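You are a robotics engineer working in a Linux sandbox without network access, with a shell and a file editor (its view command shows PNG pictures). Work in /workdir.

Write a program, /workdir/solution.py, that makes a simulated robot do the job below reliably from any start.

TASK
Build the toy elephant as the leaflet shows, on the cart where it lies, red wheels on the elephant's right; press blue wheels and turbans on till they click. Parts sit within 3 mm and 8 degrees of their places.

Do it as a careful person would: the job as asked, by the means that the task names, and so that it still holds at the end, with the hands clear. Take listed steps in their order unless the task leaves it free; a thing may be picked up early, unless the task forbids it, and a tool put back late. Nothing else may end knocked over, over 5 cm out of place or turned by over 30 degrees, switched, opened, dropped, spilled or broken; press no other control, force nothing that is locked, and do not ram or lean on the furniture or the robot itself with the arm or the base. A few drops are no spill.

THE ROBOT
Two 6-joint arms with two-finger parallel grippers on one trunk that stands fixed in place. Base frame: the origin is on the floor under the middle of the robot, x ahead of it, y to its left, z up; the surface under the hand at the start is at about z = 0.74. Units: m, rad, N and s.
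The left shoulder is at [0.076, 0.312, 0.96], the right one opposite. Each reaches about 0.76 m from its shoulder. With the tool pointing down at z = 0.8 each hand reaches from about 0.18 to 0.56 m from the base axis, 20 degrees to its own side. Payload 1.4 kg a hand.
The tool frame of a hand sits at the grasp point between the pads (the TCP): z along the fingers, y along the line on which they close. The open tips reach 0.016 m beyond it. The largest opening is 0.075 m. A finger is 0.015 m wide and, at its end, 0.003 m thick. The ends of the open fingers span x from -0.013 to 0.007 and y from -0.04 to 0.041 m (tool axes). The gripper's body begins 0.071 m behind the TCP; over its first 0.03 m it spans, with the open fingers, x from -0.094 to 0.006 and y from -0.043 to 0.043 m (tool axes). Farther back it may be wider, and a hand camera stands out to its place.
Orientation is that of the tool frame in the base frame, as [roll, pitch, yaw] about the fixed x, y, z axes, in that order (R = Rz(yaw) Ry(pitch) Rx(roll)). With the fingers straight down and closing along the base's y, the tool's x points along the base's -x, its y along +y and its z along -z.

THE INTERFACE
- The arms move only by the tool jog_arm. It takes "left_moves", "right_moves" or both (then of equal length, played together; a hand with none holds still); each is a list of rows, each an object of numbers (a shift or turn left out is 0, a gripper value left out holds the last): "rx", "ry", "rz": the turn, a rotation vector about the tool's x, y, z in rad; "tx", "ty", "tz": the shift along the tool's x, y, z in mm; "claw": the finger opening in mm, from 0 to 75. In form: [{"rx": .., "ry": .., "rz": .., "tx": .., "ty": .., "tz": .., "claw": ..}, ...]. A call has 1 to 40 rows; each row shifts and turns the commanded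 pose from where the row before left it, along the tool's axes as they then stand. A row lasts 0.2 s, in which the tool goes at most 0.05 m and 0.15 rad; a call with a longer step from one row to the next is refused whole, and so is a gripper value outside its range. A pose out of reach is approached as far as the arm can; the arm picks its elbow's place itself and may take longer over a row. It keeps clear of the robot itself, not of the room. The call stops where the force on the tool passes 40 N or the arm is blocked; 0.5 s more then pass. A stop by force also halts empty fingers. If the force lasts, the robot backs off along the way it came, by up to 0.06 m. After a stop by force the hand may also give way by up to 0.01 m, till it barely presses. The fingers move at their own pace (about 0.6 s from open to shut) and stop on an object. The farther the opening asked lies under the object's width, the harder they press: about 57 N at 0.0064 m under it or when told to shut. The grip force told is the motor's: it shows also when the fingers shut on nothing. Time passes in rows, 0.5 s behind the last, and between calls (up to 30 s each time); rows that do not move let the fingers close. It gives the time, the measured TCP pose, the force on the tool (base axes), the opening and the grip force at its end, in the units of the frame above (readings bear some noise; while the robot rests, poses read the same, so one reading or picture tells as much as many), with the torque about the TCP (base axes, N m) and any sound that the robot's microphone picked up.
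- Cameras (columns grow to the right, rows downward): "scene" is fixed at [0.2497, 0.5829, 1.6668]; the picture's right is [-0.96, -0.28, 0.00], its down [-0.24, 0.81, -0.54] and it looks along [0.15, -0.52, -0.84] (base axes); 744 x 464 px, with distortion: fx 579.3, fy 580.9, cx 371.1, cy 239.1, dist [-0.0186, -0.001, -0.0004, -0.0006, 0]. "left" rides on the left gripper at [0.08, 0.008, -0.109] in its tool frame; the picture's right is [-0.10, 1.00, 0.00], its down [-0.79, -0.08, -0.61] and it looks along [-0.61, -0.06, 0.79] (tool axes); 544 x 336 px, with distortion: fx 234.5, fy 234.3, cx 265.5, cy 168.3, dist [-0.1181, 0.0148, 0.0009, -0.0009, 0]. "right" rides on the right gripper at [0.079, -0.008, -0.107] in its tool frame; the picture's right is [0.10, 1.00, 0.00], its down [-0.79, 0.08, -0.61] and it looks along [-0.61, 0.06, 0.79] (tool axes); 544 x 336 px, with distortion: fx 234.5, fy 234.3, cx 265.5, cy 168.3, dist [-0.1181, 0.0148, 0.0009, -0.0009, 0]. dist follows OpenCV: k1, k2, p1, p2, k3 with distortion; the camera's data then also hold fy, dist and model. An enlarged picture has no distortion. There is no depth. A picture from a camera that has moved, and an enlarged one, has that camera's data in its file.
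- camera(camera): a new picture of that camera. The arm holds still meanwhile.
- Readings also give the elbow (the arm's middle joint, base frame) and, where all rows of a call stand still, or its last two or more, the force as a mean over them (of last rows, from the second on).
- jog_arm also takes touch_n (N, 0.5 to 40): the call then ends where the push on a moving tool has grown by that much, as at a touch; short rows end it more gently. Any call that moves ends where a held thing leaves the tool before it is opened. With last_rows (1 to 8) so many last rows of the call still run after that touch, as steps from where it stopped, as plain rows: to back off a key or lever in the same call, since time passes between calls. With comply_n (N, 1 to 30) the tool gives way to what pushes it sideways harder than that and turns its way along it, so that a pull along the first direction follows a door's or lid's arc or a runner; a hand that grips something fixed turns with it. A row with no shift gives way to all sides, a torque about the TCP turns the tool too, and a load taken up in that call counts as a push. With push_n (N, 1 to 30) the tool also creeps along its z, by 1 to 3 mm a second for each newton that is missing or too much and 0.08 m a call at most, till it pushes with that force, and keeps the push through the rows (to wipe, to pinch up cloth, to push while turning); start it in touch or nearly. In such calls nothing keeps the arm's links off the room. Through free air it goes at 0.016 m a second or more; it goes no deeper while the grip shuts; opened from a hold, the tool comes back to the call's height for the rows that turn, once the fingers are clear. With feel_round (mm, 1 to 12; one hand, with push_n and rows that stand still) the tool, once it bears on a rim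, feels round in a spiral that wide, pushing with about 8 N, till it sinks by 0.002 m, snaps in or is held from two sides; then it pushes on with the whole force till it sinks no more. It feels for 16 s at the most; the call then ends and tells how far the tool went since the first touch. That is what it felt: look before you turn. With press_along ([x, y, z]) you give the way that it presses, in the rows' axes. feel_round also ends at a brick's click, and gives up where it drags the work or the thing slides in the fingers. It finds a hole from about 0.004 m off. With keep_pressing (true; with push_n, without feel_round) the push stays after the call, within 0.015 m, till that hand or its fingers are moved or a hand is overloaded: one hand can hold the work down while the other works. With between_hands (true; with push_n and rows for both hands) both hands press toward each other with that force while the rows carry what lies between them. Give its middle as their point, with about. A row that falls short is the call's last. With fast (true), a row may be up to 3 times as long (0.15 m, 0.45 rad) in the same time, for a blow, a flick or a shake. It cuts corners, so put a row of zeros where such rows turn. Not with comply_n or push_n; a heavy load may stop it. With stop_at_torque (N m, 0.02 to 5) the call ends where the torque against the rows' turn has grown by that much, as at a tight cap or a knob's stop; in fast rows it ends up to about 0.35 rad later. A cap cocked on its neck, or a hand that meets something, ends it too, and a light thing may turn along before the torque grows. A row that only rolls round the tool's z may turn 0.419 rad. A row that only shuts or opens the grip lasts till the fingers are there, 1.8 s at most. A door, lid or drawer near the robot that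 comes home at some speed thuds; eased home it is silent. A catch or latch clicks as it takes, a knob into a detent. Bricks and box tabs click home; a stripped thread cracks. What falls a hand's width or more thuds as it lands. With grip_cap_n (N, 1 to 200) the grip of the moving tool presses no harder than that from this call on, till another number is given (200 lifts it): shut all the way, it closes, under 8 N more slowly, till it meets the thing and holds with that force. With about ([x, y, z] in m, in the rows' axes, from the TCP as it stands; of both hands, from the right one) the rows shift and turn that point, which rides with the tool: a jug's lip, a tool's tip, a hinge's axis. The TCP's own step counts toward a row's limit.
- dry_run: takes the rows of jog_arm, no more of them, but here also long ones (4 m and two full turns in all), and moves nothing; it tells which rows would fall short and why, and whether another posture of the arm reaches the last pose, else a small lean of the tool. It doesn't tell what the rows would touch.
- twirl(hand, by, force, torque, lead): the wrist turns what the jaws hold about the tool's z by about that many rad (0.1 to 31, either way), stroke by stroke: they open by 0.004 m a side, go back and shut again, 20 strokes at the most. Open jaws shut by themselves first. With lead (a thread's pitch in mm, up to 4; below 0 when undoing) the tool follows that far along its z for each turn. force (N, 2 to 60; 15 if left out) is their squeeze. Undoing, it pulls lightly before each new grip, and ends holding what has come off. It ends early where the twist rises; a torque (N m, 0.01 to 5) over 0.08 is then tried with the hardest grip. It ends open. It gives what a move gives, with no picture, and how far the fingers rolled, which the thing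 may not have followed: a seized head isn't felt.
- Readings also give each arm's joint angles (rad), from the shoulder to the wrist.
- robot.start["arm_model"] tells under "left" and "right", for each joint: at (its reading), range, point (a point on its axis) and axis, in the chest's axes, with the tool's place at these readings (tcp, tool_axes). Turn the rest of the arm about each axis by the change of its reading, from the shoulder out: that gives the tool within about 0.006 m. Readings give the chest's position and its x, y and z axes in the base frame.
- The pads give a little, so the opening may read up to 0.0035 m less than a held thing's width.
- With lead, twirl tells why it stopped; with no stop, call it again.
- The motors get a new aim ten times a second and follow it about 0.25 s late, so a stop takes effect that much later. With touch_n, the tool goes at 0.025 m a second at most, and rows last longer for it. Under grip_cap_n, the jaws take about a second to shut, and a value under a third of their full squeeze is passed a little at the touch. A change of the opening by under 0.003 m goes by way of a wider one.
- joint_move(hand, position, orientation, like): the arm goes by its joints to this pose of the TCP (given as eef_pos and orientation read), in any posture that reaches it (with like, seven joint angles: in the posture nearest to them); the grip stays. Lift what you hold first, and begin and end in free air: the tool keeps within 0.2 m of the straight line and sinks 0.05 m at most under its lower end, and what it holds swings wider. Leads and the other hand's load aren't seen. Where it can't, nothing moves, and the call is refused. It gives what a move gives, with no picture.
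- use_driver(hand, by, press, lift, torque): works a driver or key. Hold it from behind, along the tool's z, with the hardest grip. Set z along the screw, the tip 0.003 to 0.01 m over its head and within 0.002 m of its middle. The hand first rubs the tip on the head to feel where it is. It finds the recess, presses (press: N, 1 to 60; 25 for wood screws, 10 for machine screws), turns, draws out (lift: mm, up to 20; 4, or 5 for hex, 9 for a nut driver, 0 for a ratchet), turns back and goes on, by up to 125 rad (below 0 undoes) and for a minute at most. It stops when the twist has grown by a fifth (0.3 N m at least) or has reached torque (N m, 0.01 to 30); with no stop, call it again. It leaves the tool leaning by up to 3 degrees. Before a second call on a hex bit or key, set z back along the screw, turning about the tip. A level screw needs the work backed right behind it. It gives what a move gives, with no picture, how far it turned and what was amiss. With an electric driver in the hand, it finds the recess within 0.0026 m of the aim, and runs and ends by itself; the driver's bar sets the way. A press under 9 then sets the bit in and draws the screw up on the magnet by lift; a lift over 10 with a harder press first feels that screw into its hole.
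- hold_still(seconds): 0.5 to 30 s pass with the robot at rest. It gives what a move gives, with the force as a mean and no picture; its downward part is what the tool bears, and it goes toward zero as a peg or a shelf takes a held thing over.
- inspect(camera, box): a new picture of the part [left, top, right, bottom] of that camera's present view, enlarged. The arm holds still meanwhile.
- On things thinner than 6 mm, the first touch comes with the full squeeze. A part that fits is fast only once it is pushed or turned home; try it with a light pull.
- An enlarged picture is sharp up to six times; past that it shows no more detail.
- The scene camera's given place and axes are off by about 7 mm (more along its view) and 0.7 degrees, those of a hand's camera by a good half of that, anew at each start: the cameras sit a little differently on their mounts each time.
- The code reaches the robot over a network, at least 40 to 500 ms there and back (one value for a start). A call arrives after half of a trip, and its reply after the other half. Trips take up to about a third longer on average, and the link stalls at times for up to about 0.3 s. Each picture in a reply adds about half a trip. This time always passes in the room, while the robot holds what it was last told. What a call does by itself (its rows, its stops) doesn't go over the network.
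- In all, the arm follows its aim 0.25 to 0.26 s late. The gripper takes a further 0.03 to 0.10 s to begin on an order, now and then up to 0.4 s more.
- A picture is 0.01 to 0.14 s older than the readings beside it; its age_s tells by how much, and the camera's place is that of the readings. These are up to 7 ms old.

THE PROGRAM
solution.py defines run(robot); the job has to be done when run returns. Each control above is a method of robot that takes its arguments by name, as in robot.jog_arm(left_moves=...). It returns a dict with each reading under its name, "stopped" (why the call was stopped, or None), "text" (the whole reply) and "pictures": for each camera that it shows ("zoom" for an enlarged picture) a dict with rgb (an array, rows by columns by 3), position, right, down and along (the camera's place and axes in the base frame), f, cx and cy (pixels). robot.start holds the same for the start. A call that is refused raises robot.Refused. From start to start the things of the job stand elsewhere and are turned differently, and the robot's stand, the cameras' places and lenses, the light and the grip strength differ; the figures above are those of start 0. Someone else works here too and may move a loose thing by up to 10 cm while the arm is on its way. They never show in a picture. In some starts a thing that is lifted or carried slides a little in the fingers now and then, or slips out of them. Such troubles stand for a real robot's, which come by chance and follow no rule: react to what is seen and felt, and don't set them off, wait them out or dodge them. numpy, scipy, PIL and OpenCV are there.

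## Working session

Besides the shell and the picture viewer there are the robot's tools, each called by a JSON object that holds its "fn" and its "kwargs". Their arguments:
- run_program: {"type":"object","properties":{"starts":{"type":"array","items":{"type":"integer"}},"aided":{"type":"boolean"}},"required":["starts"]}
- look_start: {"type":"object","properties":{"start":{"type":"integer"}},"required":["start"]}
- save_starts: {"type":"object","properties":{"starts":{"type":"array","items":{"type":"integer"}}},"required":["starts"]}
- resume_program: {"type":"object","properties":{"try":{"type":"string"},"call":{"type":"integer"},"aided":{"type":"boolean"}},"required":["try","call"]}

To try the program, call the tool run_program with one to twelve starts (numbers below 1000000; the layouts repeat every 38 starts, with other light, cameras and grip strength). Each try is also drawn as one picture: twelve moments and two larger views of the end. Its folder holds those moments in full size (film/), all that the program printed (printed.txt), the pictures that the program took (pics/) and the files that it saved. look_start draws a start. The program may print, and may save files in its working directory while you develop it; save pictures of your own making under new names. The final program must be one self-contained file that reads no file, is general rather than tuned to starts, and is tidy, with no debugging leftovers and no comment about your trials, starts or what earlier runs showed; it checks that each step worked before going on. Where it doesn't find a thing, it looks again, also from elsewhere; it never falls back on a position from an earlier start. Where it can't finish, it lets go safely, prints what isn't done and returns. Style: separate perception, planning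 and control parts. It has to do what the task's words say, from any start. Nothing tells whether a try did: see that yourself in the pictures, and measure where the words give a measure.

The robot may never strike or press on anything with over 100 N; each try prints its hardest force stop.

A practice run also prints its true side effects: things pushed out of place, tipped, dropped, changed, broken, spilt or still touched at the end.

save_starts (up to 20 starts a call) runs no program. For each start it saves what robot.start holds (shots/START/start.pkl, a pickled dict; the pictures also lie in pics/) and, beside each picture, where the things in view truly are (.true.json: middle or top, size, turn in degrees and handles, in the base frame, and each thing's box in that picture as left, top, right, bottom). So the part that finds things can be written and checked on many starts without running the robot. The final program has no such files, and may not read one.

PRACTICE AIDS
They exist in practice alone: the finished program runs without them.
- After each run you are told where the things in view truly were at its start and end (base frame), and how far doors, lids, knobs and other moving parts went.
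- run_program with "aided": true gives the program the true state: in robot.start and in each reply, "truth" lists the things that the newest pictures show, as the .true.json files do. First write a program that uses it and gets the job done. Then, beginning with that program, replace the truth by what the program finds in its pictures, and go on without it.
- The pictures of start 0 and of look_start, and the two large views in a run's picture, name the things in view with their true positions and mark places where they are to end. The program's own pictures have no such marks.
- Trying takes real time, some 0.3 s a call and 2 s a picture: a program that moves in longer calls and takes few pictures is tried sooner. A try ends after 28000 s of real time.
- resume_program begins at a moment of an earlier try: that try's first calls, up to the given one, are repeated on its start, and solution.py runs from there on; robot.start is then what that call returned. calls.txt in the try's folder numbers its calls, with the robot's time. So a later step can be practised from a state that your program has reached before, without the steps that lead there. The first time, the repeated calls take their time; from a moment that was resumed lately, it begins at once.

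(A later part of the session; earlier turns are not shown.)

```bash
cd /workdir && cat src/k_builder.py && cat src/f_world.py
```

```text
# ======================================================================
# The job
# ======================================================================

MOST_SETBACKS, MOST_CARRIES = 8, 14


class Builder:
    """Takes the leaflet's steps in order, and makes sure of each before the next."""

    def __init__(self, robot):
        self.world = World(robot)
        self.planner, self.drive = Planner(self.world), Drive(robot, self.world)
        self.mover = Mover(self.world, self.planner, self.drive)
        self.lookout = Lookout(self.world, self.planner, self.mover)
        self.fitter = Fitter(self.world, self.planner, self.drive, self.mover, self.lookout)
        self.setbacks, self.carries = Counter(), Counter()
        self.shunned = {site: [] for site in SITES}

    def misfit(self, site):
        """How far a site's part is from its place, as a share of what is allowed."""
        part = self.world.part_at(site)
        goal = part.kind.nearest(self.world.goal(site), part.pose)
        return max(norm(part.centre - apply(goal, part.kind.centre)) / 3, norm(gap(part.pose, goal)[3:]) / (8 * DEG))

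    def is_done(self, site):
        part = self.world.part_at(site)
        return part is not None and part.approved

    def undone(self):
        return [site for site in SITES if not self.is_done(site)]

    def build(self):
        """Works till a review finds every part in its place."""
        surveyed = shaken = False
        while True:
            site = next(iter(self.undone()), None)
            try:
                if not surveyed:
                    self.lookout.survey()
                    surveyed = True
                if site and not shaken:
                    self.advance(site)
                    continue
                self.stand_back()
                self.review()
                shaken = False
                if not self.undone():
                    return
            except Setback as setback:
                print(f"Setback at the {site.name if site else 'review'}: {setback}")
                self.setbacks[site] += 1
                if self.setbacks[site] > MOST_SETBACKS:
                    raise
                if site and not shaken and self.fitter.taken:
                    self.shunned[site].append(self.fitter.taken)
                shaken = True

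    def stand_back(self):
        self.fitter.free_hands()
        for hand in self.world.hands.values():
            self.mover.park(hand)

    def give_up(self):
        for _ in range(3):
            with suppress(Setback):
                return self.stand_back()
        for hand in self.world.hands.values():
            with suppress(Setback):
                if hand.held:
                    self.fitter.abandon(hand)
                self.mover.park(hand)

    def review(self):
        """Looks whether the fitted parts still sit where they did."""
        for site in SITES:
            if self.world.part_at(site) and not site.clicks:
                self.inspect(site)

    def inspect(self, site):
        """Looks at a fitted part, with what is on it, till it is seen in its place or thrice out of it."""
        part = self.world.part_at(site)
        before, sightings = part.T, []
        allowed = 1 if part.approved else min(0.75 + 0.08 * self.setbacks[site], 1)
        for pictures in self.lookout.views(part):
            part.put(before, variances(*site.play), part.parent)
            if self.world.follow(part, pictures, (SLIGHTLY, DISPLACED)):
                sightings.append(part.T)
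                if self.misfit(site) < (0.5 if len(sightings) == 1 else allowed) or len(sightings) == 3:
                    break
        if sightings:
            part.T = sightings[-1]
            part.approved = self.misfit(site) < allowed
        else:
            self.world.lose(part)

    def advance(self, site):
        """Makes the next carry or push that a site calls for."""
        world, fitter, part = self.world, self.fitter, self.world.part_at(site)
        self.carries[site] += 1
        fitter.taken = None
        if self.carries[site] > MOST_CARRIES:
            raise Setback("it takes too many carries")
        if part and site.kind is not AXLE:
            world.unfit(part)
        self.lookout.refresh()
        backing = self.planner.backing(site.base or site) if site.kind in (AXLE, WHEEL) else None
        if site.kind in (AXLE, WHEEL) and backing is None:
            raise Setback("the axle is out of reach")
        if not world.part_at(site):
            self.carry(site, backing)
        if part := world.part_at(site):
            if site.kind is AXLE:
                fitter.back(backing, part)
            if backing:
                fitter.withdraw(backing.hand)
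            self.inspect(site.base if site.clicks else site)
            if not self.is_done(site):
                raise Setback("it doesn't sit in its place")

    def carry(self, site, backing):
        transfer, fitter = self.planner.next_carry(site, backing, self.shunned[site]), self.fitter
        if transfer is None:
            raise Setback("no way to do it was found")
        fitter.take(transfer.part, transfer.take)
        stance = fitter.bring(transfer)
        if transfer.place.site is None:
            fitter.set_down(stance, transfer.place)
        elif site.kind is WHEEL:
            fitter.back(backing, self.world.part_at(site.base))
            fitter.insert(stance, site, backing)
        else:
            fitter.insert(stance, site)


def run(robot):
    builder = Builder(robot)
    try:
        builder.build()
        print("The elephant is built.")
    except Setback as setback:
        builder.give_up()
        print(f"Stopped, since {setback}. Not done: {', '.join(site.name for site in builder.undone())}.")


# ======================================================================
# Perception: the hands, the cameras and the parts, and how to find them
# ======================================================================

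FAINT, SEEN, SURE = 0.3, 0.48, 0.66
ON_TABLE = variances((1, 1, 0.05), (0.1, 0.1, 3))
SLIGHTLY, GUESSED, DISPLACED = variances(0.15, 0.2), variances(0.5, 1), variances(3, 5)


def camera_pose(data):
    u, _, v = np.linalg.svd(np.column_stack([data["right"], data["down"], data["along"]]))
    return pose(1000 * np.array(data["position"]), u @ v)


def tool_reading(reply, hand):
    return pose(1000 * np.array(reply[hand + "_eef_pos"]),
                Rotation.from_euler("xyz", reply[hand + "_orientation"]).as_matrix())


class Body(list):
    """(shape, pose) pairs; `misread` takes them to where the robot's own readings put them."""

    def __init__(self, pieces, misread=pose()):
        super().__init__(pieces)
        self.misread = misread


class Camera(Frame):
    def __init__(self, robot, name, belief, T, covariance, parent=None):
        super().__init__(belief, T, covariance, parent)
        self.robot, self.name = robot, name
        self.first = Picture(robot.start["pictures"][name], self)

    def shoot(self):
        return Picture(self.robot.camera(camera=self.name)["pictures"][self.name], self)

    def box(self, point, radius):
        """The part of the view that holds this ball, or None if it lies outside."""
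        seen, size = apply(inv(self.pose), point), self.first.size
        middle = self.first.project(seen)
        if seen[2] < 30 or not self.first.contains(middle):
            return None
        half = np.clip(radius * self.first.focal[0] / seen[2] / size[1], 1 / 12, 1 / 2) * size
        middle = np.clip(middle, half, size - half)
        return [int(round(v)) for v in (*(middle - half), *(middle + half))]

    def zoom(self, point, radius):
        box = self.box(point, radius)
        return box and Picture(self.robot.inspect(camera=self.name, box=box)["pictures"]["zoom"], self)


class Hand(Frame):
    """The true tool frame of an arm, with all that rides on it; `engaged` is its stance while it is close to the work."""

    def __init__(self, robot, name, belief):
        self.name, self.kinematics = name, Kinematics(name)
        self.linkage = Linkage(belief, self.kinematics)
        super().__init__(belief, pose((0.4, 0, -1)), variances(0.4, 0.1), self.linkage, hand_shape(SIDE[name]))
        mount = inv(tool_reading(robot.start, name)) @ camera_pose(robot.start["pictures"][name])
        self.camera = Camera(robot, name, belief, mount, variances(3.2, 0.25), self)
        self.fingers = [Fixed(pose(), self, shape) for shape in FINGERS.values()]
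        self.links = [Fixed(pose(), None, shape) for shape in LINKS]
        self.opening, self.held, self.engaged = 75.0, None, None

    def read(self, q, sense, opening):
        self.linkage.read(q, sense)
        self.opening = opening
        for finger, side in zip(self.fingers, FINGERS):
            finger.T = pose(side * opening / 2 * Y)
        for link, T in zip(self.links, self.link_poses(q)):
            link.T = T

    def joints(self, T):
        """About what the joints read when the tool is truly at this pose, or at each of these."""
        errors = self.linkage.errors
        return self.kinematics.inverse(inv(self.linkage.base(errors)) @ T @ inv(self.T)) - errors[:6]

    def exact_joints(self, T):
        q, linkage = self.joints(T), self.linkage
        return q + linkage.errors[:6] - linkage.bend(linkage.errors, self.kinematics.gravity(q)) - linkage.slack

    def tool_at(self, q):
        errors = self.linkage.errors
        return self.linkage.base(errors) @ self.kinematics.forward(q + errors[:6]) @ self.T

    def margin(self, T):
        return self.kinematics.margin(self.joints(T))

    def link_poses(self, q):
        errors = self.linkage.errors
        base, (_, points, axes) = self.linkage.base(errors), self.kinematics.chain(q + errors[:6])
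        return [base @ pose(a, tool_axes(b - a, axes[1])) for a, b in zip(points[1:4], points[2:5])]

    def body(self, T, opening, laden=False):
        """The fingers, the hand, the arm's links and, if `laden`, the held part, with the tool at T."""
        q = self.joints(T)
        fingers = [(shape, T @ pose(side * opening / 2 * Y)) for side, shape in FINGERS.items()]
        load = [(self.held.kind.hulls, T @ self.held.T)] if laden and self.held else []
        return Body([*fingers, (self.shape, T), *zip(LINKS, self.link_poses(q)), *load], self.kinematics.forward(q) @ inv(T))


class Holder(Fixed):
    def __init__(self, bench, shape):
        super().__init__(pose(), bench, shape)
        self.points = surface_points(shape, 4)


class Part(Frame):
    """It is `known` while its pose is; once fitted it has a `site`, and is `approved` when found to sit well there."""

    def __init__(self, belief, kind, parent, T=None, covariance=ON_TABLE):
        super().__init__(belief, pose() if T is None else T, covariance, parent, kind.shape)
        self.kind, self.points, self.known = kind, kind.points, T is not None
        self.site, self.approved = None, False

    @property
    def centre(self):
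        return apply(self.pose, self.kind.centre)


class World:
    """All that is believed about the room. The frame `bench` carries the holders and whatever lies on the table."""

    def __init__(self, robot):
        belief = self.belief = Belief()
        self.hands = {name: Hand(robot, name, belief) for name in HANDS}
        self.scene = Camera(robot, "scene", belief, camera_pose(robot.start["pictures"]["scene"]), variances(7, 0.6))
        self.bench = Frame(belief, pose(), variances(0, 0))
        self.holders = [Holder(self.bench, shape) for shape in holder_shapes()]
        self.cart = Part(belief, CART, self.bench, pose(), variances((0.5, 0.5, 0.05), (0.05, 0.05, 0.4)))
        self.parts = [Part(belief, kind, self.bench, T, variances((0.5, 0.5, 0.2), 0.7)) for kind, T in RACKED]
        self.parts += [Part(belief, kind, self.bench) for kind in LOOSE_KINDS]
        self.leaflet = Frame(belief, pose((220, -10, 0)), variances((25, 60, 1), (0, 0.3, 5)), self.bench, [LEAFLET])
        self.screens = [self.leaflet, Fixed(pose(), None, TRUNK)]

    def things(self):
        roots = [part for part in (self.cart, *self.parts) if part.known and part.site is None]
        return [*self.holders, *(kin for part in roots for kin in self.family(part))]

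    def present(self):
        arms = [frame for hand in self.hands.values() for frame in (hand, *hand.fingers, *hand.links)]
        return [*self.things(), *self.screens, *arms]

    def other(self, hand):
        return next(other for other in self.hands.values() if other is not hand)

    def part_at(self, site):
        """The part that fills a site; the cart is the base of all, and what has clicked goes with its base."""
        if site is None:
            return self.cart
        base = self.part_at(site.base)
        return next((part for part in self.parts if part.parent is base and (part.site is site or site.clicks)), None)

    def count_fitted(self, part, site):
        """Counts a part as fitted. One that has clicked is home beyond doubt, though its base may have given way."""
        base = self.part_at(site.base)
        part.hand_to(base, variances(*site.play))
        part.site, part.approved = site, site.clicks
        if site.clicks:
            part.T = part.kind.nearest(site.T, part.T)
            base.loosen(variances(*site.base.play))

    def unfit(self, part):
        """Counts a part as a spare one again."""
        part.hand_to(self.bench, 4 * SLIGHTLY)
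        part.site, part.approved = None, False

    def lose(self, part):
        """Counts a part as missing, and with it all that merely stood on it."""
        for child in self.parts:
            if child.parent is part and not child.site.clicks:
                self.lose(child)
        self.unfit(part)
        part.known = False

    def lies_loose(self, thing):
        return thing in self.parts and thing.parent is self.bench and thing.kind in LOOSE_KINDS

    def free_racks(self, kind):
        return [T for racked, T in RACKED if racked is kind and all(
            norm(gap(part.pose, self.bench.pose @ T)[:3]) > 30
            for part in self.parts if part.known and part.parent is self.bench)]

    def goal(self, site):
        """Where the part of a site belongs, as the toy stands now."""
        base = self.part_at(site.base)
        return (self.goal(site.base) if base is None else base.pose) @ site.T

    def stage(self, picture):
        stage = Stage(picture, picture.mount.pose, [(frame.shape, frame.pose) for frame in self.present()])
        if picture.gain is None:
            stage.expose()
        return stage

    def in_sight(self, camera, part):
        """The share of a part that a camera should see."""
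        if camera.box(part.centre, 1) is None:
            return 0.0
        points, present = part.kind.points, self.present()
        rays = unit(apply(part.pose, points[::len(points) // 40]) - camera.pose[:3, 3])
        stage = Stage(None, camera.pose, [(frame.shape, frame.pose) for frame in present])
        return float(np.mean(stage.cast(rays)[0] == present.index(part)))

    def family(self, part):
        """A part with all that has been fitted to it."""
        return [part, *(kin for child in self.parts if child.parent is part for kin in self.family(child))]

    def fit(self, pictures, sought=()):
        """Fits all known things; the sought ones may be well off, and are searched for in the first picture."""
        things = self.things()
        steady = [thing for thing in things if thing not in sought and not isinstance(thing.parent, Hand)]
        searches = [(picture, steady) for picture in pictures] + [(pictures[0], sought)]
        return self.belief.fit(pictures, self.present(), things, searches)

    def observe(self, pictures):
        fit = self.fit(pictures)
        if any(o.support > SEEN and len(o.points) > 25 for _, o, _ in fit.views):
            self.belief.adopt(fit)
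        return fit

    def trial(self, part, pictures, stray, guess=None):
        """A fit that allows the part this much more covariance, around a guessed pose if one is given."""
        prior, T = self.belief.P.copy(), part.T
        part.loosen(stray)
        part.T = T if guess is None else guess
        fit = self.fit(pictures, self.family(part))
        fit.x[part.slots] = gap(nudged(part.T, fit.x[part.slots]), T)
        self.belief.P, part.T = prior, T
        return fit

    def follow(self, part, pictures, strays, guesses=(), least=SEEN):
        """Refits a part, allowing it the least of these covariances that explains the pictures; is it there?

        Other guesses of its pose are tried first, and each picture that dissents gets its turn to lead the search.
        """
        if not pictures:
            return False
        family = self.family(part)

        def better(fit, rival):
            return rival if rival.accord(*family) > fit.accord(*family) + 0.02 else fit

        trials = [self.trial(part, pictures, GUESSED, T) for T in guesses if apart(T, part.T) > 2.5]
        best = reduce(better, trials + [self.trial(part, pictures, stray) for stray in strays])
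        for outline in best.outlines(part):
            if outline.picture is not pictures[0] and outline.support < SEEN and len(outline.points) > 12:
                reordered = sorted(pictures, key=lambda picture: picture is not outline.picture)
                best = better(best, self.trial(part, reordered, strays[-1]))
        if self.lies_loose(part):
            best = self.best_roll(part, pictures, best)
        if best.best_support(part) < least:
            return False
        self.belief.adopt(best)
        return True

    def best_roll(self, part, pictures, best):
        """The best fit of a part that might lie on another face; the usual one has the benefit of the doubt."""
        found = nudged(part.T, best.x[part.slots])
        for T in (found @ roll for roll in part.kind.rolls):
            rival = self.trial(part, pictures, ON_TABLE, T)
            more, lead = np.subtract(rival.tally(part), best.tally(part))
            if more > 0 and lead > (-0.1 if T[2, 2] > 0.9 else 0.13):
                best = rival
        return best

    def find_bench(self, picture):
        """Searches a picture for the cart and the racks around it."""
        spots, rated = np.array(list(product(np.arange(-50, 50, 8), repeat=2))), []
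        for middle in product(np.arange(300, 601, 100), np.arange(-200, 301, 100)):
            self.bench.put(pose((*middle, TABLE)), variances(0, 0), None)
            picture.gain = None
            outlines = self.stage(picture).outlines(range(len(self.things()))).values()
            steps = np.c_[spots, np.zeros((len(spots), 4))]
            scores = sum((o.rate(steps, o.T[:3, 3], 2 + 3 * o.scale, 30) for o in outlines), np.zeros(len(steps)))
            rated.append((scores.max(), *(middle + spots[scores.argmax()])))
        for _, x, y in sorted(rated, reverse=True)[:3]:
            self.bench.put(pose((x, y, TABLE)), variances((12, 12, 1), (0.1, 0.1, 2)), None)
            picture.gain = None
            fit = self.fit([picture])
            if fit.support(*self.things()) > SEEN and fit.count(*self.things()) > 150:
                self.belief.adopt(fit)
                return True
        return False

    def align(self, frames, picture):
        """Searches a picture for frames that move as one, and refits them alone; were they found?"""
        fit = self.belief.fit([picture], self.present(), frames, [(picture, frames)])
        if fit.support(*frames) > SEEN:
            self.belief.adopt(fit)
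        return fit.support(*frames) > SEEN

    def patches(self, picture, kind):
        """Patches of a kind's paint that no known thing explains: (place on the bench, rays), likeliest first."""
        stage, eye = self.stage(picture), picture.mount.pose[:3, 3]
        tint = np.max([picture.tinted(paint) for paint in kind.paints], 0)
        rows, columns = np.nonzero(tint)
        rays = picture.sight(np.c_[columns, rows])
        height = apply(self.bench.pose @ kind.rests[0][0], kind.centre)[2]
        distances = (height - eye[2]) / np.minimum(rays[:, 2], -0.01)
        spots = apply(inv(self.bench.pose), eye + rays * distances[:, None])[:, :2]
        free = ((WORK_AREA[0] < spots) & (spots < WORK_AREA[1])).all(1)
        free[free] = stage.cast(rays[free])[0] < 0
        mask = np.zeros(tint.shape, np.uint8)
        mask[rows[free], columns[free]] = 1
        mask &= cv2.blur(mask.astype(np.float32), (3, 3)) > 0.5
        labels = (cv2.connectedComponents(cv2.dilate(mask, np.ones((5, 5))))[1] * mask)[rows, columns]
        found = []
        for label in np.flatnonzero(np.bincount(labels, minlength=1)[1:] >= 8) + 1:
            i = np.flatnonzero(labels == label)
            size = norm(distances[i]) / picture.focal[0] / kind.radius
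            if 0.2 < size < 3.5:
                thin, long = np.linalg.eigvalsh(np.cov(rows[i], columns[i])) + 0.1
                merit = 3 * tint[rows[i], columns[i]].mean() - abs(np.log(size)) - 0.3 * np.log(long / thin)
                found.append((merit, spots[i].mean(0), rays[i[::len(i) // 60 + 1]]))
        return [(spot, rays) for _, spot, rays in sorted(found, key=lambda item: -item[0])]

    def guesses(self, part, picture, spot, rest, period):
        """Poses on the bench near a spot in which the part would best fit a picture, with their scores."""
        self.stage(picture)
        kind, bench, rated = part.kind, self.bench.pose, []
        near = [(thing.shape, thing.pose) for thing in self.present()]
        stray = variances((3 + 0.2 * kind.radius) * (X + Y), 10 * (period > 1) * Z)
        for yaw in np.arange(0, period - 0.01, 22.5 * DEG):
            T = bench @ pose((*spot, 0), rz(yaw)) @ rest
            outline = Stage(picture, picture.mount.pose, [(part.shape, T), *near]).outlines([0], 80).get(0)
            if outline is not None and len(outline.points) > 25:
                pivot = apply(T, kind.centre)
                step, score = best_nudge([outline], pivot, stray, 120)
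                rated.append((score, inv(bench) @ shifted(turn(step[3:], pivot) @ T, step[:3])))
        return sorted(rated, key=lambda item: -item[0])

    def find(self, part, picture, rests, most=4):
        """Looks for a part in a wide picture, and takes the likeness that enlarged ones bear out best."""
        likenesses = []
        for spot, rays in self.patches(picture, part.kind)[:most]:
            likenesses += self.likenesses(part, picture, spot, rays, rests)
            if any(merit > SURE for merit, _, _ in likenesses):
                break
        if likenesses:
            _, fit, T = max(likenesses, key=lambda item: item[0])
            part.put(T, 4 * ON_TABLE, self.bench)
            part.known = True
            self.belief.adopt(fit)
        return part.known

    def likenesses(self, part, picture, spot, rays, rests):
        """(merit, fit, pose) for each pose in which a missing part would explain a patch."""
        kind, found = part.kind, []
        close = picture.mount.zoom(apply(self.bench.pose @ pose((*spot, 0)) @ rests[0][0], kind.centre), kind.radius + 20)
        rated = [self.guesses(part, close, spot, *rest) for rest in rests if close]
        for score, T in (guess for guesses in rated for guess in guesses[:3 if len(rests) == 1 else 2]):
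            part.put(T, 4 * ON_TABLE, self.bench)
            part.known = True
            if score > 0.2 and np.mean(self.stage(picture).cast(rays)[0] >= 0) > 0.55:
                fit = self.fit([close])
                foreign = any(zone.distance(apply(T, kind.centre[None]))[0] < 10 for zone in NEIGHBOURS)
                if fit.best_support(part) > (SURE if foreign else SEEN):
                    found.append((fit.best_support(part) - 0.08 * (kind.rest_like(T) is not kind.rests[0]), fit, T))
            part.known = False
        return found
```

```bash
cd /workdir && cat src/g_plan.py
```

```text
# ======================================================================
# Planning: clearance, grips, regrasps, viewpoints and paths
# ======================================================================

JOINT_MARGIN, WIDE, TIGHT = 0.05, 150, 10
ESCAPES = [Z, *(rz(angle) @ unit(X + rise * Z) for angle in np.arange(0, 360, 45) * DEG for rise in (1, 0))]
REGRASP_COST, CLEARING_COST, BLINDNESS_COST, ROLLING_COST = 3.0, 3.5, 1.5, 8.0
PAD_POINTS = ((0, 7, 0), (0, 10.5, 0.25), (0, 13, 0.75), (-6, 7, 0.3))


def body_points(body):
    return np.vstack([apply(T, hull.samples) for shape, T in body for hull in shape])


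def body_gaps(body, points, reach):
    """Each point's distance from a body of hulls, or `reach` if it is farther."""
    gaps = np.full(len(points), float(reach))
    hulls = [(hull, T) for shape, T in body for hull in shape]
    centres = np.array([T[:3, :3] @ hull.centre + T[:3, 3] for hull, T in hulls])
    limits = (np.array([hull.radius for hull, _ in hulls]) + reach) ** 2 - dot(centres, centres)
    for (hull, T), near in zip(hulls, dot(points, points) - 2 * centres @ points.T < limits[:, None]):
        i = np.flatnonzero(near)
        if len(i):
            gaps[i] = np.minimum(gaps[i], hull.distance((points[i] - T[:3, 3]) @ T[:3, :3]) - hull.padding)
    return gaps


class Clutter:
    """What a hand has to keep clear of. Loose parts count apart, since they could be moved away.

    `helping` is the stance that the other hand will have meanwhile, if any, and `filled` the sites that will be.
    """

    def __init__(self, world, without=(), helping=None, filled=()):
        without = [kin for part in without for kin in world.family(part)]
        things = [thing for thing in world.things() if thing not in without]
        clouds = [apply(thing.pose, thing.points) for thing in things]
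        things, clouds = [*things, *filled], clouds + [apply(world.goal(site), site.kind.points) for site in filled]
        self.things, self.points = things, np.vstack(clouds)
        self.owners = np.repeat(np.arange(len(things)), [len(cloud) for cloud in clouds])
        self.loose = np.array([world.lies_loose(thing) for thing in things])[self.owners]
        self.to_bench, self.to_leaflet = inv(world.bench.pose), inv(world.leaflet.pose)
        self.busy = helping and helping.hand
        self.rival = helping and body_points(helping.hand.body(helping.tool, helping.opening))
        cells, self.cell_of = np.unique(np.round(self.points / 20) @ [1, 1e3, 1e6], return_index=True, return_inverse=True)[1:]
        self.cells = 20 * np.round(self.points[cells] / 20)

    def room(self, body, reach):
        """The body's distance from the table, the leaflet, the neighbours' things and the robot itself."""
        points = body_points(body)
        local = apply(self.to_bench, points)
        zones = [zone.distance(local).min() for zone in NEIGHBOURS]
        zones.append(LEAFLET_STAND.distance(apply(self.to_leaflet, points)).min() - LEAFLET_STAND.padding)
        if self.busy:
            zones.append(body_gaps(body, self.rival, reach + 25).min() - 25)
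        paddings = np.concatenate([np.full(len(hull.samples), hull.padding) for shape, _ in body for hull in shape])
        outer = np.concatenate([np.full(len(hull.samples), shape is not LINKS[0]) for shape, _ in body for hull in shape])
        both = np.vstack([points[outer], apply(body.misread, points[outer])])
        zones += [zone.distance(both[both[:, 0] < 220]).min(initial=reach) for zone in TRUNK]
        return min(reach, (local[:, 2] - paddings).min(), *zones)

    def near(self, body, reach):
        """Indices and distances of the points that may lie within reach of the body."""
        i = np.flatnonzero((body_gaps(body, self.cells, reach + 18) < reach + 18)[self.cell_of])
        return i, body_gaps(body, self.points[i], reach)

    def gap(self, body, reach):
        return self.near(body, reach)[1].min(initial=self.room(body, reach))

    def judge(self, body):
        """The cost of the body's nearness to things, and the loose parts that are in its way."""
        i, gaps = self.near(body, 6)
        blocking = np.unique(self.owners[i[self.loose[i] & (gaps < 2.5)]])
        least = gaps[~np.isin(self.owners[i], blocking)].min(initial=self.room(body, 6))
        return np.inf if least < 0.8 else 2 * (1 - least / 6) ** 2, {self.things[k] for k in blocking}


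class Grip:
    """The tool's pose in a part's frame, with the width that the fingers close on."""

    def __init__(self, T, width, cost=0.0):
        self.T, self.width, self.cost = T, width, cost

    def slip(self, part):
        """How far a held part has shifted from this grip."""
        return apart(part.kind.nearest(inv(self.T), part.T), part.T)


@cache
def grips(kind):
    """All ways to hold a kind of part, short of those that follow from its symmetry."""
    found = []
    for point, closing, width, cost in kind.pinches:
        on_axis = kind.round and not np.any(point[:2])
        angles = np.arange(0, 360, 5 if kind is WHEEL else 10) * DEG
        for flip, angle, (x, z, weakness) in product((1,) if on_axis else (1, -1), angles, PAD_POINTS):
            T = pose(point, pointing(flip * closing) @ rz(angle) @ rx(np.pi / 2)) @ pose((-x, 0, -z))
            body = [(shape, T @ pose(side * (width / 2 + 1) * Y)) for side, shape in FINGERS.items()]
            if body_gaps([*body, (PALM, T)], kind.points, 2).min() > 0.5:
                found.append(Grip(T, width, cost + weakness))
    return found


def strain(hand, tools):
    """The cost of holding the tool at each of these poses: near a joint's limit, with the arm stretched, or leaning."""
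    q = hand.joints(tools)
    margin, stretch = hand.kinematics.margin(q), np.clip(65 * DEG - q[..., 2], 0, None)
    lean = np.arccos(np.clip(-tools[..., 2, 2], -1, 1))
    cost = 1.5 * np.clip(1 - margin / 0.3, 0, 1) ** 2 + 9 * stretch ** 2 + 0.8 * lean ** 2 + tools[..., 2, 1] ** 2
    return np.where(margin < JOINT_MARGIN, np.inf, cost)


class Stance:
    """A hand at a part's place. `lead_in` leads from there to where the hand waits with the part, and
    `lead_out` to where it waits without it; the fingers are `opening` apart on the way.
    The hand is `askew` if its fingers have to turn the part as they close."""

    def __init__(self, cost, hand=None, grip=None, tool=None, opening=0, lead_in=None, lead_out=None, blockers=()):
        self.cost, self.hand, self.grip, self.tool, self.opening = cost, hand, grip, tool, opening
        self.lead_in, self.lead_out, self.blockers, self.askew = lead_in, lead_out, blockers, False

    def tools(self):
        return [self.tool, shifted(self.tool, self.lead_in), shifted(self.tool, self.lead_out)]


class Place:
    """A pose at which a part may be taken or left; a site of the toy if `site` is given."""

    def __init__(self, kind, T, clutter, site=None, toll=0.0):
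        self.kind, self.clutter, self.site, self.toll, self.stances = kind, clutter, site, toll, {}
        self.T = T if site is None else T @ pose(-site.short * site.way)
        self.lead_in = 25 * Z if site is None else (site.short - site.depth - 12) * T[:3, :3] @ site.way
        self.variants, self.extras = self.T @ kind.symmetries, np.zeros(len(kind.symmetries))

    def let_yield(self):
        """Also allows the poses into which closing fingers would turn a flat part that lies here."""
        if not self.kind.round:
            racked = self.kind is EARS and self.T[2, 2] > 0.9
            pivot = apply(self.T, 40 * Z if racked else self.kind.centre)
            steps = [5 * Z + tilt * self.T[:3, 0] for tilt in (-2, 2)] if racked else [11 * Z]
            turns = [(0, Z), *product((-1, 1, -2, 2, -3, 3), steps)]
            self.extras = np.repeat([1.5 * abs(count) for count, _ in turns], len(self.variants))
            self.variants = np.vstack([turn(count * step * DEG, pivot) @ self.variants for count, step in turns])
        return self

    def options(self, hand, held):
        """For each of these grips' poses and each variant of the part's pose: the tool's pose and its least cost."""
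        tools = self.variants @ held[:, None]
        costs = np.full(tools.shape[:2], np.inf)
        heights = self.clutter.to_bench[2] @ tools
        above = (heights[..., :3] @ HAND_EXTREMES.T).min(-1) + heights[..., 3] > 0.8
        if hand is not self.clutter.busy:
            costs[above] = np.maximum(strain(hand, tools[above]), strain(hand, shifted(tools[above], self.lead_in)))
        return tools, costs + self.extras + self.toll

    def stance(self, hand, grip):
        if (hand, grip) in self.stances:
            return self.stances[hand, grip]
        (tools,), (costs,) = self.options(hand, grip.T[None])
        best, fruitless = Stance(np.inf), 0
        for i in np.argsort(costs):
            if costs[i] + 0.15 * (1 + fruitless) >= best.cost:
                break
            stance = self.examine(hand, grip, tools[i], costs[i], best.cost)
            stance.askew = self.extras[i] > 0
            best, fruitless = (stance, 0) if stance.cost < best.cost else (best, fruitless + 1)
        self.stances[hand, grip] = best
        return best

    def hardship(self, hands):
        """The cost of the easiest stance here, if no loose part were in the way."""
        ways, least = grips(self.kind), np.inf
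        held = np.array([grip.T for grip in ways])
        holds = [(cost, hand, grip) for hand in hands for cost, grip in zip(self.options(hand, held)[1].min(1), ways)]
        for cost, hand, grip in sorted(holds, key=lambda hold: hold[0]):
            if cost + 0.3 >= least:
                break
            stance = self.stance(hand, grip)
            least = min(least, stance.cost - CLEARING_COST * len(stance.blockers))
        return least

    def examine(self, hand, grip, tool, least, most=np.inf):
        """The best stance with the tool at this pose, if it can cost less than `most`."""
        best = Stance(np.inf)
        shut = [self.clutter.judge(hand.body(tool, grip.width - 1))]
        if shut[0][0] + least >= most:
            return best
        shut += [self.clutter.judge(hand.body(shifted(tool, share * self.lead_in), grip.width - 1)) for share in (0.4, 1)]
        least += BLINDNESS_COST * (self.clutter.gap(Body([(SIGHT, tool)]), 1) <= 0)
        for spare, narrowness in ((18, 0), (32, 0.1), (10, 0.2), (5, 0.4)):
            opening, cost = min(grip.width + spare, 75), least + narrowness * (1 if self.site else 3)
            if cost >= min(most, best.cost):
                break
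            nearness, blockers = self.clutter.judge(hand.body(tool, opening))
            if cost + nearness + CLEARING_COST * len(blockers) >= min(most, best.cost):
                continue
            upward = unit(Z - tool[:3, 1] * tool[2, 1] - 0.01 * tool[:3, 2])
            for way in (upward, -tool[:3, 2]):
                lead_out = self.way_out(hand, tool, opening, way)
                if lead_out is None:
                    continue
                passed = shut + [self.clutter.judge(hand.body(shifted(tool, share * lead_out), opening)) for share in (0.4, 1)]
                crowd = blockers.union(*(others for _, others in passed))
                total = cost + max(nearness, *(c for c, _ in passed)) + CLEARING_COST * len(crowd)
                if total < best.cost:
                    best = Stance(total, hand, grip, tool, opening, self.lead_in, lead_out, crowd)
                if total < cost + nearness + 0.3:
                    break
        return best

    def intruders(self):
        """The loose parts that lie in the way of the part itself as it goes in."""
        poses = [shifted(self.T, share * self.lead_in) for share in evenly(-0.2, 1, 15 / norm(self.lead_in))]
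        poses += [shifted(poses[-1], height * Z) for height in (20, 40)]
        return set().union(*(self.clutter.judge(Body([(self.kind.hulls, T)]))[1] for T in poses))

    def way_out(self, hand, tool, opening, way):
        """The shift along this way that takes the open hand clear of the part, or None."""
        own = apply(self.T, self.kind.points)
        length = np.clip(((own - apply(tool, 16 * Z)) @ way).max() + 14, 25, 60)
        for _ in range(3):
            if hand.margin(shifted(tool, length * way)) > 0.02:
                clear = all(body_gaps(hand.body(shifted(tool, d * way), opening)[:3], own, 2).min() > 1
                            for d in evenly(0, length, 12))
                return length * way if clear else None
            length -= 4
        return None


class Transfer:
    """The next carry of a part: how to take it, and how and where to leave it."""

    def __init__(self, part, cost, take, leave, place):
        self.part, self.cost, self.take, self.leave, self.place = part, cost, take, leave, place
        self.blockers = [*take.blockers, *leave.blockers]


class Route:
    """A hand's way to a goal: the straight shift `leaving`, a `path` of joint angles with the fingers `opening` apart,
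    and the straight shift `arriving`."""

    def __init__(self, leaving, path, opening, arriving):
        self.leaving, self.path, self.opening, self.arriving = leaving, path, opening, arriving


class Passage:
    """A way through free air between two poses. It keeps `room` from everything, and less only near its ends."""

    def __init__(self, hand, opening, clutter, poses, room):
        self.hand, self.opening, self.clutter, self.room = hand, opening, clutter, room
        self.sweep, self.ends = hand.kinematics.sweep, [hand.joints(T) for T in poses]
        self.end_rooms = [self.clearance(q) - 1 for q in self.ends]

    def clearance(self, q):
        return self.clutter.gap(self.hand.body(self.hand.tool_at(q), self.opening, laden=True), 35)

    def needed(self, q):
        return min(self.room, *(room + self.room * max(self.sweep(q, end) - 20, 0) / 80
                                for end, room in zip(self.ends, self.end_rooms)))

    def passable(self, a, b):
        share, length = 0.0, self.sweep(a, b) + 1e-6
        while share < 1:
            q = a + share * (b - a)
            room = self.clearance(q)
            if room < self.needed(q):
                return False
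            share += max(0.8 * room, 5) / length
        return True

    def corners(self, retreat):
        """The joint angles to pass between the ends, or None if there is no way, not even by the pose `retreat`."""
        hand = self.hand
        if self.passable(*self.ends):
            return []
        detours = [shifted(hand.tool_at(q), shift) for q in np.linspace(*self.ends, 3)
                   for shift in product((0, -90, 50), (0, 90, -90), (25, 60, 110, 170, 240))]
        nodes = hand.kinematics.limited(hand.joints(np.array([retreat, *detours])), JOINT_MARGIN)
        nodes = self.ends + [q for q in nodes if self.clearance(q) >= self.needed(q)]
        lengths, checked = np.array([[self.sweep(a, b) + 10 if i < j else 0 for j, b in enumerate(nodes)]
< truncated lines 283-333 >
... toll=toll)
                           for i in chosen if np.isfinite(cramped[i])]
        return places

    def next_carry(self, site, backing, shun=()):
        """The next carry toward filling a site: of a part that belongs there, or of one that has to go first."""
        world, kind, goal = self.world, site.kind, self.world.goal(site)
        spare = [part for part in world.parts if part.kind is kind and part.known and part.site is None]
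        awry = [part for part in spare if norm(part.centre - apply(goal, kind.centre)) < kind.radius]
        blockers = [*Place(kind, goal, Clutter(world, awry), site).intruders(), *(backing.blockers if backing else ())]
        clearing = self.first_of([self.clearing(part, backing) for part in blockers or self.endangered(site)])
        if clearing or blockers:
            return clearing
        return self.first_of([self.transfer(part, site, shun, backing if site.clicks else None) for part in awry or spare])

    def first_of(self, options):
        """The cheapest of these carries, or one that clears the way for it; or None."""
        for _ in range(4):
            best = min(filter(None, options), key=lambda transfer: transfer.cost, default=None)
            if best is None or not best.blockers:
                return best
            options = [self.clearing(part, best.take, best.leave) for part in best.blockers]
        return None

    def endangered(self, site):
        """The loose parts that would be much harder to take once a site is filled."""
        world, middle = self.world, apply(self.world.goal(site), site.kind.centre)

        def hardship(part, *filled):
            return Place(part.kind, part.pose, Clutter(world, [part], filled=filled)).hardship(world.hands.values())

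        near = [part for part in filter(world.lies_loose, world.things())
                if part.kind is not site.kind and norm((part.centre - middle)[:2]) < site.kind.radius + 110]
        return [part for part in near if (later := hardship(part, site)) > 1.2 and later > hardship(part) + 0.5]

    def amend(self, transfer):
        """The stance at a carry's end for the part as it sits in the hand, or None."""
        part, planned, place = transfer.part, transfer.leave, transfer.place
        hand, grip = planned.hand, Grip(inv(part.T), planned.grip.width)
        tool = part.kind.nearest(place.T, planned.tool @ part.T) @ grip.T
        if apart(tool, planned.tool) < 2.5:
            return Stance(planned.cost, hand, grip, tool, planned.opening, planned.lead_in, planned.lead_out)
        stance = place.stance(hand, grip)
        return stance if stance.hand and not stance.blockers else None

    def refuge(self, hand, width):
        """A carry that sets the part in a hand down somewhere free, or None."""
        world, part = self.world, hand.held
        clutter, grip = Clutter(world, [part]), Grip(inv(part.T), width)
        usual, *others = part.kind.rests
        choices = (self.racks(part, clutter), self.spare_places(part, clutter, [usual]), self.spare_places(part, clutter, others))
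        rated = [(place.options(hand, grip.T[None])[1].min() + rank, place)
                 for rank, places in enumerate(choices) for place in places if not place.toll]
        for cost, place in sorted(rated, key=lambda item: item[0])[:40]:
            stance = place.stance(hand, grip)
            if stance.cost < cost + 2.5:
                return Transfer(part, stance.cost, stance, stance, place)
        return None

    def racks(self, part, clutter):
        return [Place(part.kind, self.world.bench.pose @ T, clutter) for T in self.world.free_racks(part.kind)]

    def transfer(self, part, site, shun=(), helping=None):
        """The first carry of the cheapest way to bring a part to a site, or None."""
        world, kind, clutter = self.world, part.kind, Clutter(self.world, [part])
        ends = [Place(kind, part.pose, clutter).let_yield(), Place(kind, world.goal(site), Clutter(world, [part], helping), site)]
        if apart(kind.nearest(world.goal(site), part.pose), part.pose) < site.depth + 5:
            ends[0].lead_in = ends[1].lead_in
        racks, best = self.racks(part, clutter), self.cheapest(part, ends, shun)
        for rests, bearable in ((kind.rests[:1], 1.5 + REGRASP_COST), (kind.rests, 30)):
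            if best is None or best.cost - CLEARING_COST * len(best.blockers) > bearable:
                best = self.cheapest(part, ends + racks + self.spare_places(part, clutter, rests), shun) or best
        return best

    def clearing(self, part, *stances):
        """A carry that takes a part out of the way, also of these stances; or None."""
        clutter = Clutter(self.world, [part])
        bodies = [stance.hand.body(T, stance.opening) for stance in filter(None, stances) for T in stance.tools()]
        spares = [place for place in self.spare_places(part, clutter, [part.kind.rest_like(part.pose)], 60)
                  if all(body_gaps(body, apply(place.T, part.points), 10).min() >= 10 for body in bodies)]
        here = Place(part.kind, part.pose, clutter).let_yield()
        return self.cheapest(part, [here, *spares], (), len(spares)) if spares else None

    def cheapest(self, part, places, shun, goals=1):
        """A lazy shortest path of carries from the first place to one of the next `goals` places."""
        hands, ways = list(self.world.hands.values()), grips(part.kind)
        holds = list(product(hands, ways))
        held = np.array([grip.T for grip in ways])
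        costs = np.array([np.concatenate([place.options(hand, held)[1].min(1) for hand in hands]) for place in places])
        tolls = np.array([REGRASP_COST + grip.cost + sum(
            hand is stance.hand and apart(grip.T, stance.grip.T) < 12 for stance in shun)
            for hand, grip in holds])
        best, slack = None, 0.2
        for _ in range(400):
            chain, total = self.shortest(costs, tolls, goals)
            if chain is None or (best and best.cost + REGRASP_COST < total + slack):
                break
            stances = [places[place].stance(*holds[hold]) for place, hold in chain]
            for stance, link in zip(stances, chain):
                total, costs[link] = total + stance.cost - costs[link], stance.cost
            if total - REGRASP_COST < (best.cost if best else np.inf):
                best = Transfer(part, total - REGRASP_COST, stances[0], stances[1], places[chain[1][0]])
            slack += 0.02 if best else 0
        return best

    @staticmethod
    def shortest(costs, tolls, goals):
        """The (place, hold) pairs along the cheapest chain of up to four carries, and its cost."""
        reached, chains = np.r_[0, np.full(len(costs) - 1, np.inf)], {0: []}
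        fresh = np.array([0])
        for _ in range(4):
            taking = reached[fresh, None] + costs[fresh]
            leaving = taking.min(0) + tolls + costs
            sources, holds, totals = fresh[taking.argmin(0)], leaving.argmin(1), leaving.min(1)
            fresh = np.flatnonzero(totals < reached)
            chains.update({i: chains[sources[holds[i]]] + [(sources[holds[i]], holds[i]), (i, holds[i])] for i in fresh})
            reached = np.minimum(reached, totals)
            if not len(fresh) or reached[1:1 + goals].min() < reached[fresh].min() + REGRASP_COST:
                break
        goal = 1 + int(reached[1:1 + goals].argmin())
        return chains.get(goal), reached[goal]

    def backing(self, site):
        """A stance with the left hand's shut fingertips on the middle of the red wheel of an axle that is home."""
        hand, T, best = self.world.hands["left"], self.world.goal(site), Stance(np.inf)
        clutter = Clutter(self.world, [self.world.part_at(site)])
        fingers = np.vstack([hull.corners for shape in FINGERS.values() for hull in shape[:1]])
        touches = []
        for slant, roll in product(np.array([32, 40, 48]) * DEG, np.arange(0, 360, 15) * DEG):
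            R = ry(np.pi / 2 - slant) @ rz(roll)
            corners = fingers @ R.T
            if fingers[corners[:, 2].argmax(), 2] > 13:
                touches.append(pose(-6.5 * Z - corners[corners[:, 2] > corners[:, 2].max() - 0.3].mean(0), R))
        tools = ((T @ AXLE.symmetries) @ np.array(touches)[:, None]).reshape(-1, 4, 4)
        costs = strain(hand, tools) + 3 * np.abs(tools[:, :3, 0] @ T[:3, 2])
        lead = -(site.short + 12) * T[:3, 2]
        for i in np.argsort(costs)[:150]:
            if costs[i] < best.cost:
                verdicts = [clutter.judge(hand.body(shifted(tools[i], shift), 0)) for shift in (0 * lead, lead)]
                blockers = verdicts[0][1] | verdicts[1][1]
                cost = costs[i] + verdicts[0][0] + verdicts[1][0] + CLEARING_COST * len(blockers)
                if cost < best.cost:
                    best = Stance(cost, hand, Grip(inv(T) @ tools[i], 0), tools[i], 0, lead, lead, blockers)
        return best if best.hand else None

    def outlooks(self, hand, point, elevation, distance, across, bulk):
        """The tool poses in reach from which the hand's camera would see a point, the best first."""
        world, other, tools, costs = self.world, self.world.other(hand), [], []
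        screens = [(frame.shape, frame.pose) for frame in (*world.things(), *world.screens, other, *other.fingers, *other.links)]
        aims = np.array(list(product(np.arange(0, 360, 45), (-21, -8, 6), (0, -25, 25))))
        turns = np.array([pose(R=rz(roll) @ rx(nod) @ ry(pan)) for roll, nod, pan in aims * DEG]) @ inv(hand.camera.T)
        squints = np.abs(aims[:, 1] + (21 if bulk < WIDE else 8)) / 80 + np.abs(aims[:, 2]) / 50
        for azimuth, raised in product(np.arange(0, 360, 20) * DEG, (0, 15, -15)):
            out = rz(azimuth) @ ry(-(elevation + raised) * DEG) @ X
            if Stage(None, pose(point + distance * out), screens).depths(-out[None])[0] < distance - bulk:
                continue
            cost = abs(raised) / 30 + (0 if across is None else 3 * (out @ across) ** 2)
            for farther in (0, 60, 140):
                tools.extend(pose(point + (distance + farther) * out, tool_axes(-out, Z + 0.01 * X)) @ turns)
                costs.extend(cost + farther / 150 + squints)
        tools = np.reshape(tools, (-1, 4, 4))
        costs = np.array(costs) + 0.3 * strain(hand, tools)
        return tools[np.argsort(costs)[:np.isfinite(costs).sum()]]

    def viewpoint(self, hand, point, elevation, distance, across=None, skip=0, bulk=18):
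        """A tool pose from which the hand's camera sees a point, if possible at right angles to `across`.

        It keeps clear of the other hand's work, and passes over the `skip` best directions.
        What lies within `bulk` of the point doesn't count as hiding it.
        """
        other, clutter, passed = self.world.other(hand), Clutter(self.world, [hand.held]), []
        rival = [piece for T in (other.pose, *(other.engaged.tools() if other.engaged else ()))
                 for piece in other.body(T, other.opening, laden=True)]
        tools, rival_points = self.outlooks(hand, point, elevation, distance, across, bulk), body_points(rival)
        for body, room in (([(TRUNK, pose())], 25), (rival, 55)):
            for extreme in HAND_EXTREMES:
                tools = tools[body_gaps(body, tools[:, :3] @ np.r_[extreme, 1], room) >= room]
        for T in tools[:600]:
            sight, body = unit(point - apply(T, hand.camera.T[:3, 3])), hand.body(T, hand.opening)
            if any(sight @ earlier > 0.85 for earlier in passed):
                continue
            if clutter.gap(body, 25) >= 25 and body_gaps(body, rival_points, 55).min() >= 55:
                if len(passed) == skip:
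                    return T
                passed.append(sight)
        return None

    def route(self, hand, goal, opening):
        """A route from where a hand is, clear of everything, to a tool pose and an opening; or None."""
        other = self.world.other(hand)
        clutter = Clutter(self.world, [hand.held], Stance(0, other, None, other.pose, other.opening))
        leaving, waiting = self.escape(hand, hand.pose, hand.opening, clutter), self.escape(hand, goal, opening, clutter)
        ends = shifted(hand.pose, leaving), shifted(goal, waiting)
        passages = [Passage(hand, width, clutter, ends, room) for room in (20, 9, 5) for width in {opening, hand.opening}]
        for passage in sorted(passages, key=lambda passage: -min(4, *passage.end_rooms)):
            corners = passage.corners(self.rest_pose(hand)) if passage.end_rooms[1] > -1 else None
            if corners is not None:
                return Route(leaving, [*corners, hand.exact_joints(ends[1])], passage.opening, -waiting)
        return None

    @staticmethod
    def escape(hand, T, opening, clutter):
        """The straight shift that best gains room from a tight pose, without losing any on the way."""
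        def room(shift):
            return clutter.gap(hand.body(shifted(T, shift), opening, laden=True), 2 * TIGHT)

        first, margin = room(0 * Z), min(hand.margin(T) - 0.005, JOINT_MARGIN)
        best, best_shift = first, 0 * Z
        for way in (-T[:3, 2], *ESCAPES) if first < TIGHT else ():
            most, toll = first, 0
            for shift in np.outer(np.arange(6, 140, 6), way):
                here = room(shift)
                most, toll = max(most, here), toll + 0.6 + 0.1 * max(TIGHT - here, 0)
                if here < most - 1 or hand.margin(shifted(T, shift)) < margin or 4 * TIGHT - toll <= best:
                    break
                merit = here + 2 * TIGHT * (here > TIGHT) - toll
                if merit > best:
                    best, best_shift = merit, shift
        return best_shift

    def room_below(self, hand):
        clutter = Clutter(self.world, [hand.held])
        return next(drop for drop in range(0, 1000, 3)
                    if clutter.gap(hand.body(shifted(hand.pose, -drop * Z), hand.opening, laden=True), 4) < 3)

    def nears_other(self, hand, tools, opening, least):
        other = self.world.other(hand)
        rival = body_points(other.body(other.pose, other.opening, laden=True))
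        return any(body_gaps(hand.body(T, opening, laden=True), rival, least).min() < least for T in tools)

    @cache
    def rest_pose(self, hand):
        """High and out to the side, so far that the arm hides little of the work from the scene camera."""
        eye, rated = self.world.scene.pose, []
        rays = unit(np.array(list(product(np.arange(230, 660, 60), np.arange(-350, 500, 50), [TABLE + 20]))) - eye[:3, 3])
        for azimuth in (55, 70, 85, 100, 110):
            outward = rz(SIDE[hand.name] * azimuth * DEG) @ X
            T = pose(hand.kinematics.base + 230 * outward + 40 * Z, tool_axes(0.3 * outward - Z, -outward))
            rated.append((np.mean(Stage(None, eye, hand.body(T, 75)).cast(rays)[0] >= 0) + azimuth / 2000, T))
        return min(rated, key=lambda item: item[0])[1]
```

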